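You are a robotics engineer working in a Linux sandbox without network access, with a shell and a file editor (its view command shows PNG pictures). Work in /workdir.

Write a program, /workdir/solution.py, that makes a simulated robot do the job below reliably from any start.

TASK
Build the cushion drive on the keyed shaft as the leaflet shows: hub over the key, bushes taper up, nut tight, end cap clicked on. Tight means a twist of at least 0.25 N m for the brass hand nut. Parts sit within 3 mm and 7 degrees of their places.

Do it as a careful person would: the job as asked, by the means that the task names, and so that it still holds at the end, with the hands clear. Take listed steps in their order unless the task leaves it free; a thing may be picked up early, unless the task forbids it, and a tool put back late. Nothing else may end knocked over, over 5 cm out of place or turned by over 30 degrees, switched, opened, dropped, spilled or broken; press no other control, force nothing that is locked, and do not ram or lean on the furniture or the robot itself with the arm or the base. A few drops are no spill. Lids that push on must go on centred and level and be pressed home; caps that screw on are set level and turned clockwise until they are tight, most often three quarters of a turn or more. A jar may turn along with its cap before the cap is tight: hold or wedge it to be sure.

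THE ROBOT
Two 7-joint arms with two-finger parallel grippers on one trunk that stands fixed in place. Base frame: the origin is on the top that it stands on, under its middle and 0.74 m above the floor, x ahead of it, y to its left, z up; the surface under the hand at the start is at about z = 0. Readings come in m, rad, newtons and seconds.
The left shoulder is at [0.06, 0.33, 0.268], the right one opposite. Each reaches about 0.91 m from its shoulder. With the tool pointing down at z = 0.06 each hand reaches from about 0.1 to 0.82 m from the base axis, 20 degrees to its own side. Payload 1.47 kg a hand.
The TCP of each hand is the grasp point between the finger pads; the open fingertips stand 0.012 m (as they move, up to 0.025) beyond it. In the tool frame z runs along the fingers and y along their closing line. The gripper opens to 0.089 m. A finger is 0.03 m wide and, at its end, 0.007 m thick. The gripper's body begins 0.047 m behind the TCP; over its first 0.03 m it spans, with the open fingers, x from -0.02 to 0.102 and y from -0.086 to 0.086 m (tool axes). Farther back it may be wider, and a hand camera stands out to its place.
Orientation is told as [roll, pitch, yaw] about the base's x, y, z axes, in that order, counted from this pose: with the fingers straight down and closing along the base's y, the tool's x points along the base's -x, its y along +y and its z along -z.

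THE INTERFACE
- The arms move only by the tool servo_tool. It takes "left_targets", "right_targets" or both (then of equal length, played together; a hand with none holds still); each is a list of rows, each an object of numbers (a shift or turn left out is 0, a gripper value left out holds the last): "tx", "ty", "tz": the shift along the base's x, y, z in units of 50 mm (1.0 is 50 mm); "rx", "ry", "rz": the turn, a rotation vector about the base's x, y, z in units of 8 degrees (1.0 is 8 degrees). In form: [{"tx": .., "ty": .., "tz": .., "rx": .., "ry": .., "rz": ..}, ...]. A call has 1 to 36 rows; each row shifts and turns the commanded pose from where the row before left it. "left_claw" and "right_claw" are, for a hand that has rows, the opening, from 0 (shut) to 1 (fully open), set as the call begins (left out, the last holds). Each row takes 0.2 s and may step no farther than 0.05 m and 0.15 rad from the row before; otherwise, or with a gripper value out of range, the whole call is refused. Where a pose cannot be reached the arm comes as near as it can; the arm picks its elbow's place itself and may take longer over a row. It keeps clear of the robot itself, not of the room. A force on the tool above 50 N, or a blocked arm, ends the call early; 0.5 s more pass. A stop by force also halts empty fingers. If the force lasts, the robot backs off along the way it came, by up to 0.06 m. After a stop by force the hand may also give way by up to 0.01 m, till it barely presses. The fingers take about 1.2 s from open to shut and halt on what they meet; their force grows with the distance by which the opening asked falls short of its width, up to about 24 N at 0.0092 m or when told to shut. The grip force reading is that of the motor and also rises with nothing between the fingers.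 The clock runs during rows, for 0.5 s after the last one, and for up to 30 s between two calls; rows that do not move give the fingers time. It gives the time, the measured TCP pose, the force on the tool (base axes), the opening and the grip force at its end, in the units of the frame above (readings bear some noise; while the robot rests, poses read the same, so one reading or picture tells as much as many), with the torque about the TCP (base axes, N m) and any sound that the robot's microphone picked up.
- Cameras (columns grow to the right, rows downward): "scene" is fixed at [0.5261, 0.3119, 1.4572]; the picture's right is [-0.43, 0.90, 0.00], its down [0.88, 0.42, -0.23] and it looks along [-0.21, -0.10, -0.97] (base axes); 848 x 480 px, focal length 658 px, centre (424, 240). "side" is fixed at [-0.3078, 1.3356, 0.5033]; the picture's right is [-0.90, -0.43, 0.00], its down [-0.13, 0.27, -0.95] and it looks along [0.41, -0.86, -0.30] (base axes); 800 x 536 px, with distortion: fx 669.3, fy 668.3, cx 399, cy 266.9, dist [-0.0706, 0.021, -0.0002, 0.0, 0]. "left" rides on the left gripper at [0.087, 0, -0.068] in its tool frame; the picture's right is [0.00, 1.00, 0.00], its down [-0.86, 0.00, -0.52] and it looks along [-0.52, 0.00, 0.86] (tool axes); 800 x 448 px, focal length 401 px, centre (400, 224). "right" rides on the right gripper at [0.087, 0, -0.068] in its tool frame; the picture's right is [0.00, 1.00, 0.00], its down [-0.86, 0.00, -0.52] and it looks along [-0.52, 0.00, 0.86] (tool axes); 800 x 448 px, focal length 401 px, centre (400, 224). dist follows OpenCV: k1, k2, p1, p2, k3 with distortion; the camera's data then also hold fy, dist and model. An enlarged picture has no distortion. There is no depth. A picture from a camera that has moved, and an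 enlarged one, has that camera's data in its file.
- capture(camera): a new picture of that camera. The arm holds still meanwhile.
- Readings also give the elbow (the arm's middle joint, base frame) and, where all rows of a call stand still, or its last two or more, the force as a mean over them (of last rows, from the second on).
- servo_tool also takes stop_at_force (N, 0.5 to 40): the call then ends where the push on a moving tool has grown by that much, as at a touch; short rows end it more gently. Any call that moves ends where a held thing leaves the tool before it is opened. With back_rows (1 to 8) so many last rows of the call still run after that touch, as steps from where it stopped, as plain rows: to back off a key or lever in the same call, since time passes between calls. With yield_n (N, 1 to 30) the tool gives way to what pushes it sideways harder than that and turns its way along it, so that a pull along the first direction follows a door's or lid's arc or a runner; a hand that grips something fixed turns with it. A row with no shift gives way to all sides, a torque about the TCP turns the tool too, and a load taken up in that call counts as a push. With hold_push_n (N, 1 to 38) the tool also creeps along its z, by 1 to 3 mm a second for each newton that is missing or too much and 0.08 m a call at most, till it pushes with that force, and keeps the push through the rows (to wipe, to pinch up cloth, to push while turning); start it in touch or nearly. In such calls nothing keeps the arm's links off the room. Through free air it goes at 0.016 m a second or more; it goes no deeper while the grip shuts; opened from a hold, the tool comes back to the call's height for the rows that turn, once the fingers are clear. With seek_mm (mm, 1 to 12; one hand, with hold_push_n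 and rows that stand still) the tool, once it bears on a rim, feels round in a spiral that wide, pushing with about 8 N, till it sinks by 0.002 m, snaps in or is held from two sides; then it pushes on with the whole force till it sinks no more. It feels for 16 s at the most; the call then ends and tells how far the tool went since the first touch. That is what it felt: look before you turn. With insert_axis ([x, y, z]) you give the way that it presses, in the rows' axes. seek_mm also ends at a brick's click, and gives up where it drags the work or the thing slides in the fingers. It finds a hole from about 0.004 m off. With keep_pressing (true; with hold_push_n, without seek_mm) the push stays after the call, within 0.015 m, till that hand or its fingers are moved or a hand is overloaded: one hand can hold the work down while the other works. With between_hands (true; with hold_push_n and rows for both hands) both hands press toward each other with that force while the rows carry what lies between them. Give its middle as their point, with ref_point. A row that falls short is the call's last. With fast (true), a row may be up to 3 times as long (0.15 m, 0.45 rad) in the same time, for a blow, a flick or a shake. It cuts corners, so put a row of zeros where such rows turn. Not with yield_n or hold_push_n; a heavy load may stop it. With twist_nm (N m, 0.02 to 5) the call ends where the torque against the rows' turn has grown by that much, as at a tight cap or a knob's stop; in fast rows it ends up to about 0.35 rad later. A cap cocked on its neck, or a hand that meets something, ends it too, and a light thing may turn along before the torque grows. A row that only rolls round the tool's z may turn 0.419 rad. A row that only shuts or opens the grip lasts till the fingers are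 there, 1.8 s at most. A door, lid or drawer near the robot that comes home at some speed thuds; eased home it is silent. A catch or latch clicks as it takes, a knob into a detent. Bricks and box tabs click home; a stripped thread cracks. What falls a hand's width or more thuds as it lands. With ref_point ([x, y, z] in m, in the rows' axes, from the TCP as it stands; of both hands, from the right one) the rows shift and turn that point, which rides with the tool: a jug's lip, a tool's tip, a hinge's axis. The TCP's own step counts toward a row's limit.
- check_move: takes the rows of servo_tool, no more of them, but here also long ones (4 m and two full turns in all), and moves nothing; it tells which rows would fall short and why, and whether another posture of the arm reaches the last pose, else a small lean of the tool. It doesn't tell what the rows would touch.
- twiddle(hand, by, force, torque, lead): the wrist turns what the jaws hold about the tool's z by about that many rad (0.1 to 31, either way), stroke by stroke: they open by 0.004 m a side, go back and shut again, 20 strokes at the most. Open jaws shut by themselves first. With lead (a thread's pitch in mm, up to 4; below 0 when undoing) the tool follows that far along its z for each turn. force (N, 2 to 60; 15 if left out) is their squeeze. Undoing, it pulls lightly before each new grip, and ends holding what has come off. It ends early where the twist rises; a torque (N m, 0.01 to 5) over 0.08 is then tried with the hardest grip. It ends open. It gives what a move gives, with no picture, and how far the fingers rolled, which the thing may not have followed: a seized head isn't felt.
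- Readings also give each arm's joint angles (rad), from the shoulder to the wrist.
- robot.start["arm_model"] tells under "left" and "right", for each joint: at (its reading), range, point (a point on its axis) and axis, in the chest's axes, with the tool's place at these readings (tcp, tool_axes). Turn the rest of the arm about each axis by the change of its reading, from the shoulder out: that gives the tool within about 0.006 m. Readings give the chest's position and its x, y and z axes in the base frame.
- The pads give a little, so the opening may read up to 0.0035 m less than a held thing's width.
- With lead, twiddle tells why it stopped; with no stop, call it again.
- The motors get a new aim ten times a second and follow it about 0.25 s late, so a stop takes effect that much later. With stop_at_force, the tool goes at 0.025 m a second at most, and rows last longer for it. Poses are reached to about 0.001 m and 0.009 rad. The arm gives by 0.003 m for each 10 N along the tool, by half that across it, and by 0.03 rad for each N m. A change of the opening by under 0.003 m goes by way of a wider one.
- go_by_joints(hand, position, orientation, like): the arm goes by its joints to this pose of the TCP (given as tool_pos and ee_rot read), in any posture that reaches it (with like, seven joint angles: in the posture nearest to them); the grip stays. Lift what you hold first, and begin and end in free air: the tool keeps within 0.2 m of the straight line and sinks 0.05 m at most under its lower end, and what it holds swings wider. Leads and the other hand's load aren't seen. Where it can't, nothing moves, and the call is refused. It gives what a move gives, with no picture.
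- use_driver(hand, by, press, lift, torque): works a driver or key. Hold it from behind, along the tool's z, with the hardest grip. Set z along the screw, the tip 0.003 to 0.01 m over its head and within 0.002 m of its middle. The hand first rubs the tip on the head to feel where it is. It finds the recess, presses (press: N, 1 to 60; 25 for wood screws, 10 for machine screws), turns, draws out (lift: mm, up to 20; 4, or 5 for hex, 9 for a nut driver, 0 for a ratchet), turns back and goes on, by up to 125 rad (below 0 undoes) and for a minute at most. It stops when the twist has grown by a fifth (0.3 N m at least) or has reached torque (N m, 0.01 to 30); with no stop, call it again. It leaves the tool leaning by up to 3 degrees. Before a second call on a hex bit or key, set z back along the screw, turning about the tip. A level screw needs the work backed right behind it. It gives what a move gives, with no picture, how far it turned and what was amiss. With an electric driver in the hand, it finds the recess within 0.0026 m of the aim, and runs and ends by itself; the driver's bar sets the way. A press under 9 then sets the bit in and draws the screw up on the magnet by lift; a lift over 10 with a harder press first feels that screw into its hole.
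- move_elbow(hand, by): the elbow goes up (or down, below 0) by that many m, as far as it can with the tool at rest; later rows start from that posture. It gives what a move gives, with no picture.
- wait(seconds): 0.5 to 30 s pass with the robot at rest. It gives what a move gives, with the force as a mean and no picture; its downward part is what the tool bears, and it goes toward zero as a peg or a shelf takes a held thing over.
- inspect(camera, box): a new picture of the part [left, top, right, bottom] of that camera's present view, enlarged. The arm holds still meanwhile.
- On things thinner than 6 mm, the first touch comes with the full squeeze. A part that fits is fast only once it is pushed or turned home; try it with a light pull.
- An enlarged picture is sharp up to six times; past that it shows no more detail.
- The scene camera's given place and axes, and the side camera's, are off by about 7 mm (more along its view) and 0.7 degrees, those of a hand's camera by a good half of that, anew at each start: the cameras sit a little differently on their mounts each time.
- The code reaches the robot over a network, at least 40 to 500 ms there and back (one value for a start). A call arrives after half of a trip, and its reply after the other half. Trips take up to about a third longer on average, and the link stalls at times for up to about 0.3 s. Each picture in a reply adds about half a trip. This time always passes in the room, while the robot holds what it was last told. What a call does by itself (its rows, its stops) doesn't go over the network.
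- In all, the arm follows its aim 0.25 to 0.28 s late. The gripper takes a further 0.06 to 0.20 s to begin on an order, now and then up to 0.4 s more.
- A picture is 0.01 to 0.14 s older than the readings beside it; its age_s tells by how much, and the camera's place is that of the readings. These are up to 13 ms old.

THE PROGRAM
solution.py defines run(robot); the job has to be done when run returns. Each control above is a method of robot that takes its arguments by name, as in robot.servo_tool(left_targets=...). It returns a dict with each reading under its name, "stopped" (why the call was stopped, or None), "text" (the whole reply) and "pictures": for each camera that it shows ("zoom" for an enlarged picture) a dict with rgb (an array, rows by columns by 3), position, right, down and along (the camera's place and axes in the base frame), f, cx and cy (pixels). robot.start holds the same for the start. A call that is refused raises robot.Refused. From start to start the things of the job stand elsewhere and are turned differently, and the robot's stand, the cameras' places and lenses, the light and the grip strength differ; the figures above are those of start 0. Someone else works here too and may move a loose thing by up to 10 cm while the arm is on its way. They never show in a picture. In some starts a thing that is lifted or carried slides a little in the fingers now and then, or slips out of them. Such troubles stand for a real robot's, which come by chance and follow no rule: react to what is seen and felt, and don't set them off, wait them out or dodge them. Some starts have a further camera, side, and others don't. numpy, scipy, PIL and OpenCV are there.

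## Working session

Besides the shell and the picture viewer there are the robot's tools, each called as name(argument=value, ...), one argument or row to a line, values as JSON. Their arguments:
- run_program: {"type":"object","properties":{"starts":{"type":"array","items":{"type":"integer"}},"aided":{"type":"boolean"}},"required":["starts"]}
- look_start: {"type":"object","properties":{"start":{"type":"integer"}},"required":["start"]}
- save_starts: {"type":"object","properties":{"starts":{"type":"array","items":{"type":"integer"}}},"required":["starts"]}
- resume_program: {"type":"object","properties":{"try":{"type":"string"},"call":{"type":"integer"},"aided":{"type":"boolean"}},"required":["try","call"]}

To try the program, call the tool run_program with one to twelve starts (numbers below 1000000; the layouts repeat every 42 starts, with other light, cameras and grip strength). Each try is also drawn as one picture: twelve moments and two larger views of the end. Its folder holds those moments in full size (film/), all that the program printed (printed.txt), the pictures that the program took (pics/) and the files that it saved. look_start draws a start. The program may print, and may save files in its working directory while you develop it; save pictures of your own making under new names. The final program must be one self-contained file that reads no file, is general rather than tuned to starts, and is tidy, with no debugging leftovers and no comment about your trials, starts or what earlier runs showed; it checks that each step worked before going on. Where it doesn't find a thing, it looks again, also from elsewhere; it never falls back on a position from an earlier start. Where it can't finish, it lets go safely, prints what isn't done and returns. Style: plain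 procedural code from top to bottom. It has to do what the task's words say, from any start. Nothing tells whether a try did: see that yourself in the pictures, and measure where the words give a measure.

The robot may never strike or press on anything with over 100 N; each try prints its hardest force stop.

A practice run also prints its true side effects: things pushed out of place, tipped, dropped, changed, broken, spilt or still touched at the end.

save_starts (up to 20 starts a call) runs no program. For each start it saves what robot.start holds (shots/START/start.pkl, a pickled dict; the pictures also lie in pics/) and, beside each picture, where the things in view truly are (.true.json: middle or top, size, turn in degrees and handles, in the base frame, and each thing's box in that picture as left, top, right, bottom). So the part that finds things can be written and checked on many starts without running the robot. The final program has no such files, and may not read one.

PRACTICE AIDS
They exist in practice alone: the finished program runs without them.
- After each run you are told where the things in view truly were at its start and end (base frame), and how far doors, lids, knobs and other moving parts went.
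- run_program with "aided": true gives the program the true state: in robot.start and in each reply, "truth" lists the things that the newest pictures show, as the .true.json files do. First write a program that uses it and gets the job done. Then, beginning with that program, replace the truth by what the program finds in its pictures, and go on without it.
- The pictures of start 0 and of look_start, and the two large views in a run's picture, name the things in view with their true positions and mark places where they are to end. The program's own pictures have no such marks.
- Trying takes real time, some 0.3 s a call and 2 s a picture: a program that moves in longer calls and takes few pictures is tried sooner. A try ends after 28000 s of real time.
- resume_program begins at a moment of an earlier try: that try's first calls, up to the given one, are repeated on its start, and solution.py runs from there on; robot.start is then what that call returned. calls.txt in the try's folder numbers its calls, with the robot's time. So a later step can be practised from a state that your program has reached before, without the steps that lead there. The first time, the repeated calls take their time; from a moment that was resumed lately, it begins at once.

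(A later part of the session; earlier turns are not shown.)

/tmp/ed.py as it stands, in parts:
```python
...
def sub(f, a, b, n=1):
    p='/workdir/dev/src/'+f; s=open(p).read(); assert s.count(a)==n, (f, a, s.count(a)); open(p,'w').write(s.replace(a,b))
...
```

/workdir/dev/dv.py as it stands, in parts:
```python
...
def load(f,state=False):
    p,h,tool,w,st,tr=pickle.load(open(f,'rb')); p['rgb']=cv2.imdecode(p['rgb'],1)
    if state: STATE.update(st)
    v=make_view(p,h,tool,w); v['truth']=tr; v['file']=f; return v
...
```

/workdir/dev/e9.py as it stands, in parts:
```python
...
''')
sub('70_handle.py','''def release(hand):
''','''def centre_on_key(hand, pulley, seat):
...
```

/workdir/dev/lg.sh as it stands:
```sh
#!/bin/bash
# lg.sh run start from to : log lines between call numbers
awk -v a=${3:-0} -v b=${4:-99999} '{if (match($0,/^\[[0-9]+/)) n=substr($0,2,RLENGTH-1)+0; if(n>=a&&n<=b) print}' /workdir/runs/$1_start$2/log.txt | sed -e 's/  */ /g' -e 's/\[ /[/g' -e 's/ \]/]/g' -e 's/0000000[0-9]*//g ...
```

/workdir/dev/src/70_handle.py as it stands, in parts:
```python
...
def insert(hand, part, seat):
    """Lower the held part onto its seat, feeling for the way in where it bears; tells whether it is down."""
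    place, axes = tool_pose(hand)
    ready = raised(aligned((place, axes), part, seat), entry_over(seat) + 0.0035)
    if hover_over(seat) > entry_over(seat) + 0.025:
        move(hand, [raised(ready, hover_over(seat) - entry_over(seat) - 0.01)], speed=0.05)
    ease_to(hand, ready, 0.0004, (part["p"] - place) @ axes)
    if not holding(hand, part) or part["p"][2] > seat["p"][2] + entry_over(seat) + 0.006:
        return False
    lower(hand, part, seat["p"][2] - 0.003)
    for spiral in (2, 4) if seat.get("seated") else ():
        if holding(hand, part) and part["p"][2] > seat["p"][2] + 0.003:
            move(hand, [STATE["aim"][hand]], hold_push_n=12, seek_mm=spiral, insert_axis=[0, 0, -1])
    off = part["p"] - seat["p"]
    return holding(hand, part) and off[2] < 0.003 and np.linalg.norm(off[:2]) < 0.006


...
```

```bash
cd /workdir/dev; W=330 ./lg.sh 031 189 613 690 | grep -v "look \|CHECKP"; grep -n "stops so far" ../runs/031_start189/log.txt | head -2 | cut -c1-300; cat ../runs/031_start189/printed.txt | tail
```

```text
[613 1198] move left [0.359 0.182 0.08] ok err [-1.4 0.7 1.3] [0. -4. 1.] F [0.3 0. -2.] w 0.0399 {'speed': 0.1} Mz -0.01
[613 1198] <plan_put 0.1s> lean 0 seat [0.25 0.2 0.108]
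[614 1204] move left [0.25 0.2 0.172] ok err [0.2 -0. 0.1] [-4. -1. -5.] F [0.3 0.3 -2.1] w 0.0399 {'speed': 0.15} Mz 0.01
[616 1205] <measure_held 0.2s> True shift(tool) [-0.2 0.07 0.] turn [-0. -0. -0.] nut [250.2 199.8 142.5] tilt 0.3 hd 108 yaw -4.0 m 0.49 None
[616 1205] <measure_seat 0.0s> moved [0. 0. 0.]
[617 1207] move left [0.25 0.2 0.161] ok err [-0.2 1.2 0.4] [-4. -1. 0.] F [0. -0.6 -0.8] w 0.0399 {'saf': 7} Mz 0.00
[618 1208] move left [0.25 0.199 0.161] ok err [-0.7 0.8 0.5] [-4. -1. 0.] F [-0.2 -0.9 -1.5] w 0.0399 {'saf': 7} Mz 0.01
[619 1210] move left [0.251 0.2 0.161] ok err [-1.3 0.4 0.3] [-4. -1. 0.] F [0.6 0.1 -1.7] w 0.0399 {'saf': 7} Mz 0.03
[620 1211] move left [0.251 0.2 0.161] ok err [-0.7 -0.5 0.7] [-4. -1. 0.] F [0. 0.3 -1.3] w 0.0399 {'saf': 7} Mz -0.01
[621 1212] servo_tool stopped: stopped in row 1 (left hand): the force on the tool changed by as much as was asked []
[621 1212] move left [0.251 0.2 0.133] SHORT err [-0.8 -0.1 23.1] [-4. -1. -1.] F [0.3 0.8 -2.1] w 0.0399 {'saf': 8} Mz 0.00
[622 1219] servo_tool stopped: stopped in row 1 (left hand): it sank and bears again, or is held from two sides [('the left tool went since the first touch', [-0.0002, -0.0002, -0.0003])]
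[622 1219] move left [0.25 0.2 0.156] SHORT err [-0.6 0.3 -20.4] [6. -11. 4.] F [0. 1.1 -0.2] w 0.0399 {'hold_push_n': 12, 'seek_mm': 2, 'insert_axis': [0, 0, -1]} Mz -0.06
[622 1219] <insert 0.0s> True off seat [0.2 -0.1 -1.]
[623 1221] move left [0.25 0.2 0.136] ok err [0. 0. -0.1] [0. 0. 0.] F [0.2 -0.4 0.4] w 0.059 {'width': np.float64(0.0592)} Mz -0.02
[624 1222] move left [0.25 0.2 0.211] ok err [1. 0.9 0.8] [-0. -1. 0.] F [0. 0.7 0.3] w 0.059 {'speed': 0.1} Mz 0.02
[626 1224] <check_seated 0.1s> True nut [250.1 199.8 108.] tilt 0.0 hd -100 yaw -0.0 m 0.72 None
[627 1226] gbj left [0.25 0.2 0.21] ok err [0.2 0.2 0.2] [1. 4. -1.] F [0.2 -0.1 -0.5] w 0.059 Mz 0.03
[628 1227] move left [0.25 0.2 0.182] ok err [-0.8 -0.4 1.3] [-1. -5. -0.] F [-0.9 -0.8 -0.5] w 0.0538 {'width': 0.054} Mz 0.01
[630 1229] <measure_height 0.1s> nut 107.6
[631 1232] move left [0.25 0.2 0.137] ok err [-0.2 -0.1 -0.2] [-0. -4. -0.] F [0.5 -0.4 0.1] w 0.0538 {'saf': 7} Mz 0.02
[632 1298] twiddle {'hand': 'left', 'by': 22, 'torque': 0.35, 'lead': 1.5} None
[632 1298] twiddle stopped: [('fingers rolled', 19.373), ('strokes', 7)]
[633 1300] move left [0.25 0.2 0.21] ok err [0.3 0.8 -0.4] [-5. -4. 2.] F [-0.7 0.3 -1.] w 0.0593 Mz -0.01
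[634 1304] gbj left [0.25 0.2 0.21] ok err [0.2 -0.1 -0.2] [2. -1. 2.] F [0.6 -0.3 0.3] w 0.0593 Mz -0.04
[635 1306] move left [0.25 0.2 0.182] ok err [0.1 -0.2 -0.4] [-3. -1. -2.] F [0.5 0.2 -0.5] w 0.0576 {'width': 0.054} Mz 0.00
[637 1307] <measure_height 0.1s> nut 103.2
[638 1311] move left [0.25 0.2 0.132] ok err [0. 0.3 0.2] [-3. -1. -0.] F [0.2 0. 1.] w 0.0546 {'saf': 7} Mz -0.01
[639 1385] twiddle {'hand': 'left', 'by': 22, 'torque': 0.35, 'lead': 1.5} the twist at the wrist rose to the torque asked for
[639 1385] twiddle stopped: the twist at the wrist rose to the torque asked for [('fingers rolled', 18.221), ('strokes', 8)]
[640 1387] move left [0.251 0.2 0.127] ok err [-0.3 -0.3 -0.1] [-1. 2. 0.] F [1.2 -2.2 -1.4] w 0.0382 {'width': 0} Mz -0.01
[641 1388] move left [0.251 0.2 0.127] ok err [-0.3 -0.3 -0.2] [0. 3. 6.] F [-0.5 1. -0.4] w 0.0382 Mz 0.12
[642 1389] move left [0.251 0.2 0.127] ok err [-0.4 -0.4 -0.4] [0. 3. 9.] F [1.2 -1. 0.] w 0.0388 Mz 0.18
[643 1390] move left [0.251 0.2 0.127] ok err [-0.5 -0.5 -0.4] [2. 4. 12.] F [-2.5 1. 2.7] w 0.0388 Mz 0.54
[644 1393] move left [0.251 0.2 0.127] ok err [-0.6 -0.5 -0.6] [0. 3. 12.] F [-0.7 -0.4 -0.7] w 0.0539 {'width': 0.054} Mz 0.00
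[644 1393] <try_twist 0.0s> 0.54 M [0.03 -0.01 0.]
[645 1394] move left [0.25 0.2 0.21] ok err [-0.8 1.3 -0.3] [-3. 1. 0.] F [-0.5 0.2 0.1] w 0.0539 Mz 0.01
[646 1397] gbj left [0.25 0.2 0.21] ok err [-0.2 -0.3 -0.2] [3. 1. 2.] F [0.8 1.1 0.1] w 0.0539 Mz -0.01
[647 1398] move left [0.25 0.2 0.182] ok err [1.5 1.1 1.1] [-2. 2. -2.] F [0. -0.1 -0.2] w 0.0539 {'width': 0.054} Mz 0.00
[649 1399] <measure_height 0.1s> nut 98.0
[649 1399] <tighten_nut 0.4s> 0.54
[649 1399] <choose_plan 0.4s> cap left cost 0.80 open 0.033 lean 0 pick [0.422 0.2877 0.0292] to drive
[650 1401] move left [0.251 0.201 0.21] ok err [-0.3 0.1 1.1] [-1. -2. 1.] F [0.3 0.9 -1.1] w 0.0539 
[651 1404] gbj left [0.422 0.288 0.21] ok err [0.6 0.1 -0.2] [0. 3. 1.] F [-0.3 -0.3 -1.4] w 0.0539 
[652 1405] move left [0.422 0.288 0.099] ok err [-0.6 -0.7 -0.] [2. 1. 1.] F [-0.2 0.7 0.7] w 0.0332 {'width': 0.033} 
[654 1406] <inspect_part 0.2s> True cap [421.6 287.7 0.] tilt 0.0 hd -9 yaw 0.0 m 0.67 moved [-0.3 0. -0.] None
[656 1409] move left [0.422 0.288 0.049] ok err [-0.6 0.7 0.4] [1. 1. 3.] F [0.1 0.8 0.7] w 0.0332 {'speed': 0.1} 
[657 1411] move left [0.422 0.288 0.029] ok err [-1.2 0.4 -0.6] [-0. -0. 1.] F [0. -0.7 0.] w 0.0332 {'saf': 7} 
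[658 1412] move left [0.423 0.287 0.03] ok err [-0.9 0.3 -0.2] [1. -2. 1.] F [-0.2 -0.1 1.2] w 0.0332 {'saf': 7} 
[659 1414] move left [0.423 0.287 0.03] ok err [-0.8 0.4 -0.3] [1. -2. 1.] F [-0.1 -1.1 -0.5] w 0.0186 {'width': 0} 
[660 1415] move left [0.422 0.288 0.081] ok err [-0.9 1.2 0.1] [1. -2. 1.] F [-0.4 -0.3 0.2] w 0.0186 {'speed': 0.1} 
[660 1415] <plan_put 0.1s> lean 0 seat [0.25 0.2 0.12]
[661 1421] move left [0.25 0.2 0.172] ok err [-0.3 -0.5 -0.1] [-5. 2. 1.] F [-0.6 0. 0.7] w 0.0186 {'speed': 0.15} 
[663 1422] <measure_held 0.2s> True shift(tool) [0.36 0.05 0.] turn [-0. 0. -0.] cap [249.8 199. 142.3] tilt 0.2 hd 91 yaw -23.3 m 0.30 None
[663 1422] <measure_seat 0.0s> moved [0. 0. 0.]
[664 1424] move left [0.25 0.2 0.161] ok err [-0.4 0.1 1.2] [-4. -0. -0.] F [-0.3 -1.1 0.7] w 0.0186 {'saf': 7} 
[665 1425] move left [0.25 0.2 0.16] ok err [0.1 0.4 -0.2] [-5. 2. -0.] F [-0.5 -0.5 0.3] w 0.0186 {'saf': 7} 
[666 1426] move left [0.25 0.2 0.162] ok err [-0.2 -0.1 -0.5] [-4. -0. -0.] F [1.5 0.6 0.1] w 0.0186 {'saf': 7} 
[667 1427] move left [0.25 0.2 0.162] ok err [0.3 0.2 0.6] [-5. 2. -0.] F [-0.7 -0.6 -0.4] w 0.0186 {'saf': 7} 
[668 1429] servo_tool stopped: stopped in row 1 (left hand): the force on the tool changed by as much as was asked []
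[668 1429] move left [0.25 0.2 0.146] SHORT err [0.1 0.3 4.6] [-6. 2. -0.] F [-1.2 -1.4 0.8] w 0.0186 {'saf': 8} 
[668 1429] <insert 0.0s> True off seat [0.3 0.3 1.]
[669 1431] move left [0.25 0.201 0.151] ok err [-0.3 0. -0.2] [2. -8. 0.] F [0.4 0. -0.3] w 0.0387 {'width': np.float64(0.039)} 
[670 1432] move left [0.25 0.201 0.226] ok err [-0.6 -0.1 -0.4] [4. -6. 0.] F [-0.5 0. 0.5] w 0.0387 {'speed': 0.1} 
[672 1434] <check_seated 0.1s> True cap [249.7 200.6 120.] tilt 0.0 hd -140 yaw 0.0 m 0.66 None
[673 1436] gbj left [0.25 0.2 0.21] ok err [0. 0.2 -0.1] [2. -1. 2.] F [0.8 0.5 -0.5] w 0.0391 
[674 1438] move left [0.25 0.2 0.182] ok err [-0.8 0.7 0.6] [-3. -1. 2.] F [1. 0. -0.2] w 0.0538 {'width': 0.054} 
[676 1439] <measure_height 0.1s> cap 121.6
[677 1442] move left [0.25 0.2 0.182] ok err [-0.8 0.7 0.7] [-3. -1. -0.] F [0.9 0.3 0.5] w 0.0 {'width': 0} 
[678 1444] servo_tool stopped: stopped in row 1 (left hand): the force on the tool changed by as much as was asked [('heard', 'snap')]
[678 1444] move left [0.25 0.2 0.148] SHORT err [-0.2 0.6 13.3] [-2. 1. -0.] F [-0.3 -0.4 1.5] w 0.0 {'saf': 10} 
[679 1446] move left [0.25 0.201 0.191] ok err [-0.9 -0.5 -0.9] [-1. -2. 2.] F [0.5 0.5 -0.8] w 0.0 {'speed': 0.05} 
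[680 1447] move left [0.249 0.2 0.21] ok err [-0.4 -0. -0.4] [0. 0. -0.] F [0.8 -0.2 0.] w 0.0 
[681 1450] gbj left [0.06 0.77 0.42] ok err [-0.9 0. 0.2] [-0. 2. 2.] F [0. 0.6 0.3] w 0.0 
[682 1452] move left [0.06 0.77 0.42] ok err [0.8 -0.2 0.3] [2. 2. -0.] F [-0.7 0.1 0.3] w 0.0703 {'width': 0.089} 
The nut is tight: 0.54 N m.
The drive is built.
snapped True 1452 s, real 1679
```

```bash
cd /workdir; ls runs/031_start189 | grep -v pkl; grep -v "s wait\|s capture\|s servo_tool$\|s go_by_joints$\|s check_move$" runs/031_start189/calls.txt | head -20; grep "stopped:" runs/031_start189/log.txt | sed 's/^\[[0-9 ]*\] *//' | cut -c1-130 | sed 's/row [0-9]*/row N/; s/\[(.*//' | sort | uniq -c; python3 - <<'E'
import pickle,glob
v=pickle.load(open(sorted(glob.glob('/workdir/runs/031_start189/v*.pkl'))[-1],'rb'))
print(v[0].keys(), v[4].keys())
E
ls runs/031_start189/pics | tail -3; cat runs/031_start189/pics/$(ls runs/031_start189/pics | grep json | tail -1) | head -30
```

```text
calls.txt
film
film.png
log.txt
pics
printed.txt
solution.py
632 1298.5 s twiddle
639 1385.3 s twiddle
      2 servo_tool stopped:  
      5 servo_tool stopped: stopped in row N (left hand): it sank and bears again, or is held from two sides 
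      1 servo_tool stopped: stopped in row N (left hand): the force on the tool changed by as much as was asked 
     20 servo_tool stopped: stopped in row N (left hand): the force on the tool changed by as much as was asked []
      1 servo_tool stopped: stopped in row N (left hand): the force on the tool passed its limit at 50 N (the readings are from after the 
      4 servo_tool stopped: stopped in row N (left hand): the held thing left the tool []
      1 servo_tool stopped: stopped in row N (right hand): the force on the tool changed by as much as was asked []
      1 twiddle stopped:  
      1 twiddle stopped: the twist at the wrist rose to the torque asked for 
dict_keys(['position', 'right', 'down', 'along', 'f', 'cx', 'cy', 'age_s', 'rgb']) dict_keys(['mount', 'held', 'misses', 'surveys', 'snapped', 'step', 'parked', 'barred', 'aim', 'things'])
727_left.png
731_left.json
731_left.png
{"position": [0.3202, 0.1522, 0.25], "right": [-0.5637, -0.826, 0.0017], "down": [-0.7077, 0.4839, 0.5148], "along": [-0.4261, 0.289, -0.8573], "f": 400.8, "cx": 400.0, "cy": 224.0, "age_s": 0.031}
```

```bash
cd /workdir/dev; grep -n "passed its limit" ../runs/031_start189/log.txt | cut -c1-500; n=$(grep "passed its limit" ../runs/031_start189/log.txt | sed 's/^\[\([0-9]*\).*/\1/'); W=260 ./lg.sh 031 189 $((n-16)) $((n+12)) | grep -v "look \|CHECKP"; grep -l "passed its limit" ../runs/0[23]*/log.txt
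```

```text
502:[428 833]     servo_tool stopped: stopped in row 1 (left hand): the force on the tool passed its limit at 50 N (the readings are from after the stop) [('the left tool went since the first touch', [-0.0014, 0.0008, -0.02])]
[412 802] gbj left [0.47 -0.062 0.21] ok err [0.3 -0.6 0.1] [-1. -3. 2.] F [-0.2 0.5 0.5] w 0.0314 
[413 803] move left [0.47 -0.062 0.101] ok err [-0.4 -0. -0.2] [2. 1. 1.] F [-0.4 0.3 -1.] w 0.0359 {'width': 0.036} 
[415 804] <inspect_part 0.2s> True bush [474.1 -77.9 0.] tilt 0.0 hd -31 yaw 0.0 m 0.70 moved [-0.1 -0.1 -0.] None
[417 807] move left [0.472 -0.07 0.052] ok err [0.2 0.3 -0.3] [-0. 2. 1.] F [0.6 -0.1 0.4] w 0.0359 {'speed': 0.1} 
[418 809] move left [0.473 -0.074 0.032] ok err [-0.5 0.4 0.5] [-0. 2. 1.] F [-0.3 -0.5 0.] w 0.0359 {'saf': 7} 
[419 810] move left [0.473 -0.074 0.032] ok err [-0.6 0.6 0.3] [-0. 2. 1.] F [-0.3 0.9 -0.8] w 0.0218 {'width': 0} 
[420 812] move left [0.471 -0.067 0.083] ok err [-0.6 2.6 0.5] [0. 4. 0.] F [-1.2 0. 0.3] w 0.0218 {'speed': 0.1} 
[420 812] <plan_put 0.0s> lean 10 seat [0.2123 0.2201 0.0395]
[422 823] move left [0.217 0.219 0.116] ok err [-1.8 1.1 -0.1] [3. 3. -4.] F [0. 0.5 -0.5] w 0.0218 {'speed': 0.15} 
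[424 824] <measure_held 0.2s> True shift(tool) [0.61 -0.06 0.] turn [0. -0. 0.1] bush [209.8 221.3 83.9] tilt 0.2 hd -57 yaw -121.5 m 0.42 None
[424 824] <measure_seat 0.1s> moved [0.37 0.02 0.]
[425 827] move left [0.218 0.219 0.1] ok err [-1.4 1.2 0.6] [2. 1. 0.] F [0.2 0.1 0.2] w 0.0218 {'saf': 7} 
[426 828] move left [0.22 0.218 0.099] ok err [-1. 1.2 0.4] [2. 1. 0.] F [0.1 -0.3 -0.5] w 0.0218 {'saf': 7} 
[427 829] servo_tool stopped: stopped in row 1 (left hand): the force on the tool changed by as much as was asked []
[427 829] move left [0.22 0.218 0.068] SHORT err [-0.6 0.8 25.7] [2. 1. 0.] F [-0.1 -0.9 -0.7] w 0.0218 {'saf': 8} 
[428 833] servo_tool stopped: stopped in row 1 (left hand): the force on the tool passed its limit at 50 N (the readings are from after the stop) [('the left tool went since the first touch', [-0.0014, 0.0008, -0.02])]
[428 833] move left [0.219 0.218 0.094] SHORT err [-0.9 0.9 -19.8] [0. 0. 0.] F [-0.2 0.3 0.] w 0.0218 {'hold_push_n': 12, 'seek_mm': 2, 'insert_axis': [0, 0, -1]} 
[428 833] <insert 0.0s> True off seat [-0.1 0.5 2.5]
[429 834] move left [0.218 0.219 0.074] ok err [0. 0. -0.1] [0. 0. 0.] F [-0.3 -0.1 0.3] w 0.0276 {'width': np.float64(0.027999999999999997)} 
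[430 836] move left [0.218 0.219 0.149] ok err [-0.5 0.4 -0.4] [-1. -2. 0.] F [-0.4 -0.4 0.] w 0.0276 {'speed': 0.1} 
[432 837] <check_seated 0.2s> True bush [212.5 220.6 39.5] tilt 0.0 hd 167 yaw 0.0 m 0.73 None
[432 837] <choose_plan 0.6s> sleeve left cost 0.76 open 0.056 lean 0 pick [0.249 0.5476 0.0507] to drive
[433 840] move left [0.218 0.22 0.21] ok err [-1.1 1.3 -0.2] [-1. -3. -0.] F [-1. -0.2 0.8] w 0.0276 
[434 843] gbj left [0.249 0.548 0.21] ok err [-0.2 -0.1 -0.] [-3. 1. -0.] F [-0.2 0.1 -0.1] w 0.0276 
[435 845] move left [0.249 0.548 0.121] ok err [1.8 -1.3 1.1] [-2. 3. -3.] F [0.1 0.5 1.1] w 0.0556 {'width': 0.056} 
[437 846] <inspect_part 0.4s> True sleeve [249.5 548.1 -0.] tilt 0.0 hd 44 yaw -0.0 m 0.71 moved [0.5 0.4 -0.] None
[439 849] move left [0.25 0.548 0.071] ok err [1. -0.1 -1.] [-2. 3. -2.] F [-0.3 0.3 0.2] w 0.0556 {'speed': 0.1} 
[440 851] move left [0.25 0.548 0.051] ok err [0.8 -1.8 0.2] [-1. 2. -3.] F [0.4 0.5 0.2] w 0.0556 {'saf': 7} 
../runs/021_start49/log.txt
../runs/027_start94/log.txt
../runs/027_start97/log.txt
../runs/031_start189/log.txt
```

```bash
cd /workdir/dev; grep -l "crack" ../runs/*/log.txt; grep -h "<tighten_nut" ../runs/0[23]*/log.txt | awk '{print $NF}' | sort -n | tr '\n' ' '; grep -h "'heard'" ../runs/0[23]*/log.txt | sed "s/.*('heard', \([^)]*\)).*/\1/" | sort | uniq -c; python3 - <<'E'
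from ed import *
sub('70_handle.py','hold_push_n=12, seek_mm','hold_push_n=10, seek_mm')
E
./build.sh; ./build.sh /workdir/dev/p_none.py
```

```text
0.31 0.31 0.32 0.32 0.32 0.33 0.33 0.34 0.34 0.34 0.34 0.35 0.35 0.35 0.35 0.36 0.36 0.36 0.37 0.38 0.39 0.4 0.4 0.4 0.4 0.41 0.42 0.42 0.42 0.43 0.45 0.45 0.46 0.46 0.5 0.51 0.52 0.54 0.57      34 'snap'
      1 'thud'
```

run_program(
  starts=[171,173,190,194,199,203,205],
)

```text
start 171: the program ran to its end; ended at 1170 s after 669 calls; force stops 0; side effects: none; picture: runs/032_start171/film.png
truly, at the start (base frame, m): small steel hub middle [0.195, 0.318, 0.023], turned 166.0 degrees; drive pin middle [0.274, 0.508, 0.018], turned 48.0 degrees; red rubber bush middle [0.415, 0.132, 0.011], turned 82.0 degrees; drive pin middle [0.491, 0.393, 0.018], turned -15.0 degrees; red rubber bush middle [0.145, -0.107, 0.011], turned 119.0 degrees; drive pin middle [0.295, 0.457, 0.018], turned 156.0 degrees; red rubber bush middle [0.509, 0.048, 0.011], turned 80.0 degrees; drive pin middle [0.207, 0.59, 0.018], turned -121.0 degrees; red rubber bush middle [0.167, 0.214, 0.011], turned -34.0 degrees; drive pin middle [0.33, 0.552, 0.018], turned 64.0 degrees; red rubber bush middle [0.402, 0.191, 0.011], turned -127.0 degrees; drive pin middle [0.347, 0.241, 0.018], turned 141.0 degrees; red rubber bush middle [0.167, 0.145, 0.011], turned -138.0 degrees; bronze bearing sleeve middle [0.306, 0.334, 0.019], turned 175.0 degrees; blue pulley middle [0.256, -0.071, 0.016], turned 2.0 degrees; thick steel washer middle [0.284, -0.223, 0.004], turned 41.0 degrees
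truly, at the end (base frame, m): small steel hub middle [0.3, 0.15, 0.051], turned -90.0 degrees; drive pin middle [0.3, 0.108, 0.046], turned -35.0 degrees; red rubber bush middle [0.336, 0.171, 0.051], turned 79.0 degrees; drive pin middle [0.264, 0.171, 0.046], turned -70.0 degrees; red rubber bush middle [0.3, 0.108, 0.051], turned 110.0 degrees; drive pin middle [0.337, 0.171, 0.046], turned 101.0 degrees; red rubber bush middle [0.264, 0.171, 0.051], turned 68.0 degrees; drive pin middle [0.336, 0.128, 0.046], turned 150.0 degrees; red rubber bush middle [0.337, 0.128, 0.051], turned 1.0 degrees; drive pin middle [0.301, 0.192, 0.046], turned -5.0 degrees; red rubber bush middle [0.301, 0.192, 0.051], turned 12.0 degrees; drive pin middle [0.264, 0.129, 0.046], turned 114.0 degrees; red rubber bush middle [0.264, 0.129, 0.051], turned -154.0 degrees; bronze bearing sleeve middle [0.3, 0.15, 0.055], turned 145.0 degrees; blue pulley middle [0.301, 0.149, 0.057], turned 30.0 degrees; thick steel washer middle [0.3, 0.15, 0.079], turned 76.0 degrees
The nut is tight: 0.39 N m.
The drive is built.
snapped True 1170 s, real 1265

start 173: the program ran to its end; ended at 1877 s after 801 calls; force stops 0; side effects: none; picture: runs/032_start173/film.png
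truly, at the start (base frame, m): small steel hub middle [0.132, 0.07, 0.023], turned -88.0 degrees; drive pin middle [0.213, 0.208, 0.018], turned -67.0 degrees; red rubber bush middle [0.329, 0.126, 0.011], turned -48.0 degrees; drive pin middle [0.342, 0.447, 0.018], turned -41.0 degrees; red rubber bush middle [0.39, 0.004, 0.011], turned 109.0 degrees; drive pin middle [0.214, 0.147, 0.018], turned -94.0 degrees; red rubber bush middle [0.403, 0.083, 0.011], turned 37.0 degrees; drive pin middle [0.173, 0.191, 0.018], turned -38.0 degrees; red rubber bush middle [0.336, 0.029, 0.011], turned -55.0 degrees; drive pin middle [0.3, 0.229, 0.018], turned 6.0 degrees; red rubber bush middle [0.121, -0.146, 0.011], turned -70.0 degrees; drive pin middle [0.431, 0.136, 0.018], turned 150.0 degrees; red rubber bush middle [0.029, -0.202, 0.011], turned 103.0 degrees; bronze bearing sleeve middle [0.429, 0.235, 0.019], turned -140.0 degrees; blue pulley middle [0.245, -0.18, 0.016], turned -70.0 degrees; thick steel washer middle [0.285, -0.333, 0.004], turned -32.0 degrees
truly, at the end (base frame, m): small steel hub middle [0.25, 0.0, 0.051], turned -88.0 degrees; drive pin middle [0.286, 0.022, 0.046], turned 35.0 degrees; red rubber bush middle [0.214, -0.022, 0.051], turned -56.0 degrees; drive pin middle [0.214, -0.022, 0.046], turned -125.0 degrees; red rubber bush middle [0.251, -0.042, 0.051], turned 100.0 degrees; drive pin middle [0.213, 0.02, 0.046], turned -104.0 degrees; red rubber bush middle [0.249, 0.042, 0.051], turned 101.0 degrees; drive pin middle [0.287, -0.02, 0.046], turned -50.0 degrees; red rubber bush middle [0.287, -0.021, 0.051], turned -61.0 degrees; drive pin middle [0.251, -0.042, 0.046], turned -31.0 degrees; red rubber bush middle [0.213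, 0.02, 0.051], turned 175.0 degrees; drive pin middle [0.249, 0.042, 0.046], turned 115.0 degrees; red rubber bush middle [0.286, 0.022, 0.051], turned 58.0 degrees; bronze bearing sleeve middle [0.25, 0.0, 0.055], turned 172.0 degrees; blue pulley middle [0.25, -0.001, 0.057], turned -29.0 degrees; thick steel washer middle [0.25, 0.0, 0.079], turned 26.0 degrees
The nut is tight: 0.43 N m.
The drive is built.
snapped True 1877 s, real 2247

start 190: the program ran to its end; ended at 1149 s after 617 calls; force stops 0; side effects: none; picture: runs/032_start190/film.png
truly, at the start (base frame, m): small steel hub middle [0.325, 0.2, 0.023], turned 49.0 degrees; drive pin middle [0.376, -0.077, 0.018], turned 111.0 degrees; red rubber bush middle [0.124, 0.018, 0.011], turned -116.0 degrees; drive pin middle [0.464, 0.118, 0.008], turned -123.0 degrees; red rubber bush middle [0.234, -0.272, 0.011], turned 48.0 degrees; drive pin middle [0.22, 0.319, 0.018], turned -141.0 degrees; red rubber bush middle [0.428, -0.17, 0.011], turned -110.0 degrees; drive pin middle [0.374, -0.012, 0.018], turned 31.0 degrees; red rubber bush middle [0.497, -0.162, 0.011], turned 153.0 degrees; drive pin middle [0.195, -0.027, 0.018], turned -118.0 degrees; red rubber bush middle [0.298, -0.194, 0.011], turned 164.0 degrees; drive pin middle [0.42, -0.086, 0.018], turned 51.0 degrees; red rubber bush middle [0.546, -0.334, 0.011], turned 30.0 degrees; bronze bearing sleeve middle [0.534, 0.198, 0.019], turned -6.0 degrees; blue pulley middle [0.1, -0.133, 0.016], turned -177.0 degrees; thick steel washer middle [0.176, -0.458, 0.004], turned -153.0 degrees
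truly, at the end (base frame, m): small steel hub middle [0.3, -0.05, 0.051], turned -89.0 degrees; drive pin middle [0.301, -0.092, 0.046], turned 103.0 degrees; red rubber bush middle [0.335, -0.028, 0.051], turned -81.0 degrees; drive pin middle [0.263, -0.03, 0.046], turned -17.0 degrees; red rubber bush middle [0.299, -0.008, 0.051], turned 109.0 degrees; drive pin middle [0.336, -0.028, 0.046], turned -122.0 degrees; red rubber bush middle [0.3, -0.092, 0.051], turned -90.0 degrees; drive pin middle [0.264, -0.072, 0.046], turned 16.0 degrees; red rubber bush middle [0.336, -0.07, 0.051], turned 177.0 degrees; drive pin middle [0.299, -0.008, 0.046], turned -107.0 degrees; red rubber bush middle [0.264, -0.071, 0.051], turned 165.0 degrees; drive pin middle [0.337, -0.07, 0.046], turned 47.0 degrees; red rubber bush middle [0.263, -0.03, 0.051], turned 105.0 degrees; bronze bearing sleeve middle [0.3, -0.05, 0.055], turned -36.0 degrees; blue pulley middle [0.3, -0.05, 0.057], turned 150.0 degrees; thick steel washer middle [0.3, -0.05, 0.079], turned -68.0 degrees
The nut is tight: 0.33 N m.
The drive is built.
snapped True 1149 s, real 1305

start 194: the program ran to its end; ended at 82 s after 56 calls; force stops 0; side effects: none; picture: runs/032_start194/film.png
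truly, at the start (base frame, m): small steel hub middle [0.137, -0.083, 0.023], turned 153.0 degrees; drive pin middle [0.341, 0.102, 0.018], turned -150.0 degrees; red rubber bush middle [0.103, -0.451, 0.011], turned -130.0 degrees; drive pin middle [0.307, -0.12, 0.018], turned 107.0 degrees; red rubber bush middle [0.429, -0.339, 0.011], turned 119.0 degrees; drive pin middle [0.427, 0.14, 0.018], turned -81.0 degrees; red rubber bush middle [0.182, -0.529, 0.011], turned 115.0 degrees; drive pin middle [0.533, -0.076, 0.018], turned -131.0 degrees; red rubber bush middle [0.367, -0.476, 0.011], turned 111.0 degrees; drive pin middle [0.166, -0.194, 0.018], turned 166.0 degrees; red rubber bush middle [0.383, -0.368, 0.011], turned -142.0 degrees; drive pin middle [0.348, -0.044, 0.018], turned -123.0 degrees; red rubber bush middle [0.265, -0.589, 0.011], turned -119.0 degrees; bronze bearing sleeve middle [0.276, 0.117, 0.019], turned -115.0 degrees; blue pulley middle [0.245, -0.416, 0.016], turned -7.0 degrees; thick steel washer middle [0.442, -0.63, 0.004], turned 37.0 degrees
truly, at the end (base frame, m): small steel hub middle [0.137, -0.083, 0.023], turned 153.0 degrees; drive pin middle [0.341, 0.102, 0.018], turned -150.0 degrees; red rubber bush middle [0.103, -0.451, 0.011], turned -130.0 degrees; drive pin middle [0.307, -0.12, 0.018], turned 107.0 degrees; red rubber bush middle [0.429, -0.339, 0.011], turned 119.0 degrees; drive pin middle [0.427, 0.14, 0.018], turned -81.0 degrees; red rubber bush middle [0.182, -0.529, 0.011], turned 115.0 degrees; drive pin middle [0.533, -0.076, 0.018], turned -131.0 degrees; red rubber bush middle [0.367, -0.476, 0.011], turned 111.0 degrees; drive pin middle [0.166, -0.194, 0.018], turned 166.0 degrees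; red rubber bush middle [0.383, -0.368, 0.011], turned -142.0 degrees; drive pin middle [0.348, -0.044, 0.018], turned -123.0 degrees; red rubber bush middle [0.265, -0.589, 0.011], turned -119.0 degrees; bronze bearing sleeve middle [0.276, 0.117, 0.019], turned -115.0 degrees; blue pulley middle [0.245, -0.416, 0.016], turned -7.0 degrees; thick steel washer middle [0.442, -0.63, 0.004], turned 37.0 degrees
Not done: hub, pin, bush, sleeve, pulley, washer, spacer, nut, cap; the left camera could not be measured on the plate.
snapped False 82 s, real 82

start 199: the program ran to its end; ended at 1259 s after 631 calls; force stops 0; side effects: none; picture: runs/032_start199/film.png
truly, at the start (base frame, m): small steel hub middle [0.326, 0.134, 0.023], turned -178.0 degrees; drive pin middle [0.527, 0.325, 0.018], turned 56.0 degrees; red rubber bush middle [0.466, 0.058, 0.011], turned 71.0 degrees; drive pin middle [0.393, -0.034, 0.008], turned -81.0 degrees; red rubber bush middle [0.385, -0.155, 0.011], turned -106.0 degrees; drive pin middle [0.26, 0.276, 0.018], turned 62.0 degrees; red rubber bush middle [0.486, -0.218, 0.011], turned -167.0 degrees; drive pin middle [0.207, -0.126, 0.018], turned 111.0 degrees; red rubber bush middle [0.447, 0.227, 0.011], turned 107.0 degrees; drive pin middle [0.45, -0.041, 0.008], turned 25.0 degrees; red rubber bush middle [0.15, -0.386, 0.011], turned 31.0 degrees; drive pin middle [0.223, 0.082, 0.018], turned 43.0 degrees; red rubber bush middle [0.362, -0.222, 0.011], turned -95.0 degrees; bronze bearing sleeve middle [0.185, 0.286, 0.019], turned -163.0 degrees; blue pulley middle [0.078, -0.173, 0.016], turned 11.0 degrees; thick steel washer middle [0.394, -0.45, 0.004], turned 157.0 degrees
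truly, at the end (base frame, m): small steel hub middle [0.3, -0.05, 0.051], turned -91.0 degrees; drive pin middle [0.301, -0.008, 0.046], turned -6.0 degrees; red rubber bush middle [0.264, -0.07, 0.051], turned 47.0 degrees; drive pin middle [0.264, -0.028, 0.046], turned -174.0 degrees; red rubber bush middle [0.336, -0.071, 0.051], turned -94.0 degrees; drive pin middle [0.337, -0.029, 0.046], turned 55.0 degrees; red rubber bush middle [0.265, -0.028, 0.051], turned -117.0 degrees; drive pin middle [0.3, -0.092, 0.046], turned 100.0 degrees; red rubber bush middle [0.337, -0.029, 0.051], turned 106.0 degrees; drive pin middle [0.336, -0.071, 0.046], turned 15.0 degrees; red rubber bush middle [0.301, -0.008, 0.051], turned 150.0 degrees; drive pin middle [0.263, -0.07, 0.046], turned 37.0 degrees; red rubber bush middle [0.3, -0.092, 0.051], turned -70.0 degrees; bronze bearing sleeve middle [0.3, -0.05, 0.055], turned 157.0 degrees; blue pulley middle [0.301, -0.05, 0.057], turned 30.0 degrees; thick steel washer middle [0.3, -0.05, 0.079], turned -141.0 degrees
The nut is tight: 0.33 N m.
The drive is built.
snapped True 1259 s, real 1408

start 203: the program ran to its end; ended at 1286 s after 605 calls; force stops 0; side effects: none; picture: runs/032_start203/film.png
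truly, at the start (base frame, m): small steel hub middle [0.133, 0.168, 0.023], turned -167.0 degrees; drive pin middle [0.354, 0.187, 0.018], turned -120.0 degrees; red rubber bush middle [0.113, -0.17, 0.011], turned -50.0 degrees; drive pin middle [0.356, 0.321, 0.018], turned -79.0 degrees; red rubber bush middle [0.454, 0.01, 0.011], turned -102.0 degrees; drive pin middle [0.411, 0.033, 0.018], turned -168.0 degrees; red rubber bush middle [0.236, 0.179, 0.011], turned -104.0 degrees; drive pin middle [0.486, 0.148, 0.018], turned -104.0 degrees; red rubber bush middle [0.386, -0.282, 0.011], turned 103.0 degrees; drive pin middle [0.41, 0.322, 0.025], turned 154.0 degrees; red rubber bush middle [0.472, 0.078, 0.011], turned -24.0 degrees; drive pin middle [0.146, 0.443, 0.018], turned 69.0 degrees; red rubber bush middle [0.47, -0.106, 0.011], turned 156.0 degrees; bronze bearing sleeve middle [0.467, 0.392, 0.019], turned 54.0 degrees; blue pulley middle [0.291, -0.171, 0.016], turned -77.0 degrees; thick steel washer middle [0.139, -0.254, 0.004], turned -147.0 degrees
truly, at the end (base frame, m): small steel hub middle [0.3, 0.05, 0.051], turned -90.0 degrees; drive pin middle [0.299, 0.092, 0.046], turned -142.0 degrees; red rubber bush middle [0.336, 0.03, 0.051], turned -157.0 degrees; drive pin middle [0.336, 0.072, 0.046], turned -125.0 degrees; red rubber bush middle [0.336, 0.072, 0.051], turned -88.0 degrees; drive pin middle [0.336, 0.03, 0.046], turned -167.0 degrees; red rubber bush middle [0.299, 0.093, 0.051], turned -109.0 degrees; drive pin middle [0.263, 0.071, 0.046], turned -123.0 degrees; red rubber bush middle [0.263, 0.029, 0.051], turned 157.0 degrees; drive pin middle [0.264, 0.029, 0.046], turned 99.0 degrees; red rubber bush middle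 [0.3, 0.008, 0.051], turned -49.0 degrees; drive pin middle [0.3, 0.008, 0.046], turned -31.0 degrees; red rubber bush middle [0.263, 0.071, 0.051], turned -169.0 degrees; bronze bearing sleeve middle [0.3, 0.051, 0.055], turned 2.0 degrees; blue pulley middle [0.3, 0.051, 0.057], turned -30.0 degrees; thick steel washer middle [0.3, 0.05, 0.078], turned -56.0 degrees
The nut is tight: 0.49 N m.
The drive is built.
snapped True 1286 s, real 1451

start 205: the program ran to its end; ended at 1093 s after 594 calls; force stops 0; side effects: none; picture: runs/032_start205/film.png
truly, at the start (base frame, m): small steel hub middle [0.327, 0.211, 0.023], turned 174.0 degrees; drive pin middle [0.396, 0.411, 0.018], turned 48.0 degrees; red rubber bush middle [0.134, 0.039, 0.011], turned -78.0 degrees; drive pin middle [0.327, 0.538, 0.018], turned 176.0 degrees; red rubber bush middle [0.445, 0.005, 0.011], turned -64.0 degrees; drive pin middle [0.197, 0.085, 0.018], turned -51.0 degrees; red rubber bush middle [0.458, 0.136, 0.011], turned 98.0 degrees; drive pin middle [0.363, 0.495, 0.018], turned -48.0 degrees; red rubber bush middle [0.185, -0.002, 0.011], turned -74.0 degrees; drive pin middle [0.463, 0.298, 0.008], turned -88.0 degrees; red rubber bush middle [0.461, 0.058, 0.011], turned 34.0 degrees; drive pin middle [0.474, -0.06, 0.018], turned 115.0 degrees; red rubber bush middle [0.512, -0.263, 0.011], turned 68.0 degrees; bronze bearing sleeve middle [0.193, 0.427, 0.019], turned -23.0 degrees; blue pulley middle [0.181, -0.144, 0.016], turned -115.0 degrees; thick steel washer middle [0.239, -0.322, 0.004], turned -53.0 degrees
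truly, at the end (base frame, m): small steel hub middle [0.3, 0.05, 0.051], turned -92.0 degrees; drive pin middle [0.264, 0.072, 0.046], turned -13.0 degrees; red rubber bush middle [0.298, 0.008, 0.051], turned -110.0 degrees; drive pin middle [0.337, 0.07, 0.046], turned 93.0 degrees; red rubber bush middle [0.335, 0.028, 0.051], turned -54.0 degrees; drive pin middle [0.301, 0.092, 0.046], turned -34.0 degrees; red rubber bush middle [0.336, 0.071, 0.051], turned 80.0 degrees; drive pin middle [0.335, 0.028, 0.046], turned -121.0 degrees; red rubber bush middle [0.263, 0.03, 0.051], turned -82.0 degrees; drive pin middle [0.263, 0.03, 0.046], turned -73.0 degrees; red rubber bush middle [0.3, 0.092, 0.051], turned 54.0 degrees; drive pin middle [0.299, 0.008, 0.046], turned 142.0 degrees; red rubber bush middle [0.263, 0.072, 0.051], turned 118.0 degrees; bronze bearing sleeve middle [0.299, 0.05, 0.055], turned -119.0 degrees; blue pulley middle [0.299, 0.05, 0.057], turned -90.0 degrees; thick steel washer middle [0.3, 0.05, 0.078], turned -25.0 degrees
The nut is tight: 0.47 N m.
The drive is built.
snapped True 1093 s, real 1307
```

```bash
cd /workdir/dev; W=220 ./lg.sh 032 194 0 60 | grep -v "look "; cat src/20_vision.py
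```

```text
[6 6] <note_wall 0.0s> shaft [297.6 -251.1 0.] tilt 0.0 hd -75 yaw -0.0 m 0.40
[7 11] gbj left [0.06 0.77 0.42] ok err [-0.7 -0.2 -0.3] [-3. 2. -0.] F [0.1 -0.8 0.4] w 0.0888 
[8 14] gbj right [0.003 -0.651 0.298] ok err [-0.5 0.4 -0.4] [-0. 0. -3.] F [-0.4 0.2 -0.9] w 0.0888 
[11 18] gbj right [0.313 -0.692 0.306] ok err [0.1 0.3 -0.1] [0. 0. 1.] F [1. -0.7 0.6] w 0.0888 
[14 21] gbj right [0.314 -0.476 0.302] ok err [-0. 0.6 0.4] [-3. 2. 2.] F [0.6 -0.8 -0.2] w 0.0888 
[17 24] gbj right [0.501 -0.491 0.322] ok err [-0.3 0.1 -0.3] [0. 1. 1.] F [0.6 1.3 0.6] w 0.0888 
[20 28] gbj right [0.501 -0.169 0.322] ok err [0.1 -1.1 -0.2] [-3. 3. -1.] F [0.5 -0.2 0.5] w 0.0888 
[23 32] gbj right [0.27 -0.08 0.298] ok err [-0.6 -0.1 -0.3] [-0. 0. -2.] F [0.5 -0.4 0.6] w 0.0888 
[26 35] gbj right [0.082 -0.078 0.312] ok err [-0.4 0.1 0.2] [2. -2. 0.] F [0.6 -0.3 0.6] w 0.0888 
[29 41] gbj right [0.06 -0.77 0.42] ok err [-0.3 0.2 -0.1] [0. -0. 0.] F [-0.1 -0.5 -0.1] w 0.0888 
[30 43] gbj left [0.003 0.651 0.298] ok err [-0.1 -0.4 -0.3] [4. -2. 3.] F [-0.2 -1.3 -0.2] w 0.0888 
[33 47] gbj left [0.313 0.692 0.306] ok err [-1.1 0.5 0.2] [-1. 3. 0.] F [0.4 -0.2 0.1] w 0.0888 
[36 51] gbj left [0.314 0.476 0.302] ok err [0.2 -0.2 0.2] [-2. -1. -0.] F [0.4 0.1 -0.4] w 0.0888 
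[39 54] gbj left [0.501 0.491 0.322] ok err [0.5 0.7 -0.2] [1. 4. 4.] F [0.4 0.4 0.7] w 0.0888 
[42 57] gbj left [0.501 0.169 0.322] ok err [-0.9 -0.1 -1.] [4. -3. -1.] F [0. -0.5 -0.7] w 0.0888 
[45 61] gbj left [0.27 0.08 0.298] ok err [-0.1 0.4 0.2] [0. -1. -2.] F [0.7 1.3 -0.8] w 0.0888 
[48 64] gbj left [0.082 0.078 0.312] ok err [-0.3 0.6 0.1] [2. -4. -0.] F [0.6 -0.9 0.2] w 0.0888 
[50 65] <note_wall 0.0s> shaft [301.3 -253.3 0.] tilt 0.0 hd -154 yaw 0.1 m 1.86
[50 65] REFUSED go_by_joints it found no way there; nothing moved
[51 75] servo_tool stopped: stopped in row 21 (left hand): the arm was blocked (arm near the other arm) [('left hand out of reach, approached as far as the arm can', 'row 21 (row 21: the arm would meet the other arm; sho
[51 75] move left [0.285 -0.257 0.21] SHORT err [-93.2 104.3 97.] [11. 9. 525.] F [-0.5 -0.1 -0.8] w 0.0888 
[51 75] gbj left [0.285 -0.257 0.21] SHORT err [-93.2 104.3 97.] [11. 9. 525.] F [-0.5 -0.1 -0.8] w 0.0888 
[52 77] gbj left [0.316 -0.206 0.213] ok err [-0.3 1.1 -0.8] [2. 5. 0.] F [0.5 0. -0.1] w 0.0888 
[55 82] gbj left [0.06 0.77 0.42] ok err [-0.2 0.2 0.2] [-0. -2. -1.] F [-1. 0.3 0.3] w 0.0888 

# ---------------------------------------------------------------- seeing

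# What is known so far: newest readings, commanded poses, camera mounts, things on the bench.
STATE = {"mount": {camera: np.zeros(6) for camera in ("left", "right", "scene")}}
RAY_STEPS = np.r_[0.7, 1.4, 2.2, 3.2, 4.5, np.arange(6, 30, 2), np.arange(30, 150, 4)] * MM


def gradients(image):
    """The products of an image's gradients, xx, xy and yy, summed over its channels."""
    image = cv2.GaussianBlur(image, (0, 0), 0.6)
    gx, gy = (np.atleast_3d(cv2.Scharr(image, -1, *order, scale=1 / 32)) for order in ((1, 0), (0, 1)))
    return np.dstack([(gx * gx).sum(2), (gx * gy).sum(2), (gy * gy).sum(2)])


def make_view(picture, hand, tool, width):
    """A picture with its camera, the tool's pose and the colour gradients."""
    lab = cv2.cvtColor(picture["rgb"].astype(np.float32) / 255, cv2.COLOR_RGB2Lab)
    axes = Rotation.from_matrix(np.column_stack([picture[key] for key in ("right", "down", "along")]))
    return {"rgb": picture["rgb"], "hand": hand, "tool": tool, "width": width, "f": picture["f"],
            "centre": np.array([picture["cx"], picture["cy"]]) - 0.5,
            "given": (np.array(picture["position"]), axes.as_matrix()),
            "tensor": gradients(lab * np.float32([1, 1.6, 1.6]))}


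def camera_of(view, mount=None):
    """The camera's true place and axes: as given, put right by the measured mount."""
    mount = STATE["mount"][view["hand"]] if mount is None else mount
    eye, axes = view["given"]
    return eye + axes @ mount[:3], axes @ turn(mount[3:])


def project(view, points, mount=None):
    eye, axes = camera_of(view, mount)
    local = (points - eye) @ axes
    return local[..., :2] / np.maximum(local[..., 2:], 1e-3) * view["f"] + view["centre"]


def in_picture(view, pixels, border=3):
    return np.all((pixels > border) & (pixels < np.array(view["rgb"].shape[1::-1]) - 1 - border), axis=-1)


def sample(image, pixels):
    """The image at pixels of any shape."""
    flat = pixels.reshape(-1, 2).astype(np.float32)
    padded = np.vstack([flat, np.zeros((-len(flat) % 1024, 2), np.float32)]).reshape(-1, 1024, 2)
    values = cv2.remap(image, padded, None, cv2.INTER_LINEAR)
    return values.reshape(-1, *image.shape[2:])[:len(flat)].reshape(*pixels.shape[:-1], *image.shape[2:])


def behind_fingers(view, points):
    place, axes = view["tool"]
    eye = (camera_of(view)[0] - place) @ axes
    rays = ((points - place) @ axes - eye)[..., None, None, :] + 1e-9
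    cuts = (finger_boxes(view["width"] + MM) - eye) / rays
    enter, leave = cuts.min(-2).max(-1), cuts.max(-2).min(-1)
    return np.any((enter < leave) & (enter < 1) & (leave > 0), axis=-1)


def visible(view, points, blockers):
    """Which points the camera sees past the fingers and these things."""
    seen = in_picture(view, project(view, points)) & ~behind_fingers(view, points)
    rays = points[:, None] + unit(camera_of(view)[0] - points)[:, None] * RAY_STEPS[:, None]
    for thing in blockers:
        seen[seen] = distance_to(thing, rays[seen]).min(1) > -0.2 * MM
    return seen


def visible_edges(view, thing, blockers=()):
    """Points of a thing's visible edges, their pixels and their normals in the picture."""
    points, tangents = outline_edges(thing, camera_of(view)[0])
    seen = visible(view, points, [thing, *blockers])
    points, pixels = points[seen], project(view, points[seen])
    along = unit(project(view, points + tangents[seen] * 1e-4) - pixels)
    return points, pixels, along[:, ::-1] * [1, -1]


def edge_strength(view, pixels, normals):
    """From 0 to 1: how clearly the picture shows an edge with this normal."""
    xx, xy, yy = np.moveaxis(sample(view["tensor"], pixels), -1, 0)
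    nx, ny = normals[..., 0], normals[..., 1]
    across = np.maximum(nx * nx * xx + 2 * nx * ny * xy + ny * ny * yy, 0)
    strength = np.maximum(np.sqrt(across) - np.sqrt(np.maximum(xx + yy - across, 0)), 0)
    return strength / (strength + 4)


def match(views, thing, blockers=()):
    """The mean strength of a thing's edges in each view; nan where too little of it is seen."""
    scores = []
    for view in views:
        _, pixels, normals = visible_edges(view, thing, blockers)
        scores.append(edge_strength(view, pixels, normals).mean() if len(pixels) >= 25 else np.nan)
    return np.array(scores)


def sweep(views, thing, shifts, blockers=()):
    """The thing moved by that one of the shifts which lays its edges best on the pictures."""
    total = np.zeros(len(shifts))
    for view in views:
        points, pixels, normals = visible_edges(view, thing, blockers)
        if len(points) >= 25:
            few = slice(None, None, 1 + len(points) // 160)
            total += edge_strength(view, project(view, points[few] + shifts[:, None]), normals[few]).mean(1)
    return {**thing, "p": thing["p"] + shifts[total.argmax()]}


def grid(reach, step, axes=np.eye(3)[:2]):
    """Shifts over a square or cube along the given axes, the smallest first."""
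    ticks = np.arange(-round(reach / step), round(reach / step) + 1) * step
    shifts = np.stack(np.meshgrid(*[ticks] * len(axes)), -1).reshape(-1, len(axes)) @ np.array(axes)
    return shifts[np.argsort(np.linalg.norm(shifts, axis=1), kind="stable")]


def refine(views, thing, play, blockers=(), axes=np.eye(3), widths=(2.5, 1.5, 1.0, 1.0)):
    """Fit a thing's pose to the nearest edges. play: how far it may shift and turn along the axes."""
    offsets = np.arange(-6, 6.01, 0.25)
    play, moved = np.maximum(play, 1e-6), np.zeros(6)
    pivot = middle(thing) if thing["kind"] in OUTLINE else thing["p"]
    for width in widths:
        slopes, errors, weights = [], [], []
        for view in views:
            points, pixels, normals = visible_edges(view, thing, blockers)
            if len(points) < 10:
                continue
            profile = edge_strength(view, pixels[:, None] + offsets[:, None] * normals[:, None], normals[:, None])
            smooth = ndimage.gaussian_filter1d(profile, 2, axis=1, mode="nearest")
            peaks = (smooth > np.roll(smooth, 1, 1)) & (smooth >= np.roll(smooth, -1, 1)) & (abs(offsets) < 6)
            worth = peaks * profile ** 2 * np.exp(-0.5 * (offsets / width) ** 2)
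            motions = [np.tile(a, (len(points), 1)) for a in axes.T] + [np.cross(a, points - pivot) for a in axes.T]
            slopes.append(np.stack([((project(view, points + m * 1e-5) - pixels) * normals).sum(1) / 1e-5
                                    for m in motions], 1))
            errors.append(offsets[worth.argmax(1)])
            weights.append(worth.max(1))
        if not slopes:
            break
        slopes, errors, weights = np.vstack(slopes), np.hstack(errors), np.hstack(weights)
        step = np.zeros(6)
        for _ in range(3):
            weighted = slopes.T * weights / (1 + ((errors - slopes @ step) / (0.7 * width)) ** 2)
            step = np.linalg.solve(weighted @ slopes + np.diag(play ** -2.0), weighted @ errors - moved / play ** 2)
        moved += step
        rotation, shift = turn(axes @ step[3:]), axes @ step[:3]
        thing = {**thing, "p": pivot + shift + rotation @ (thing["p"] - pivot), "R": rotation @ thing["R"]}
        pivot = pivot + shift
    return thing
```

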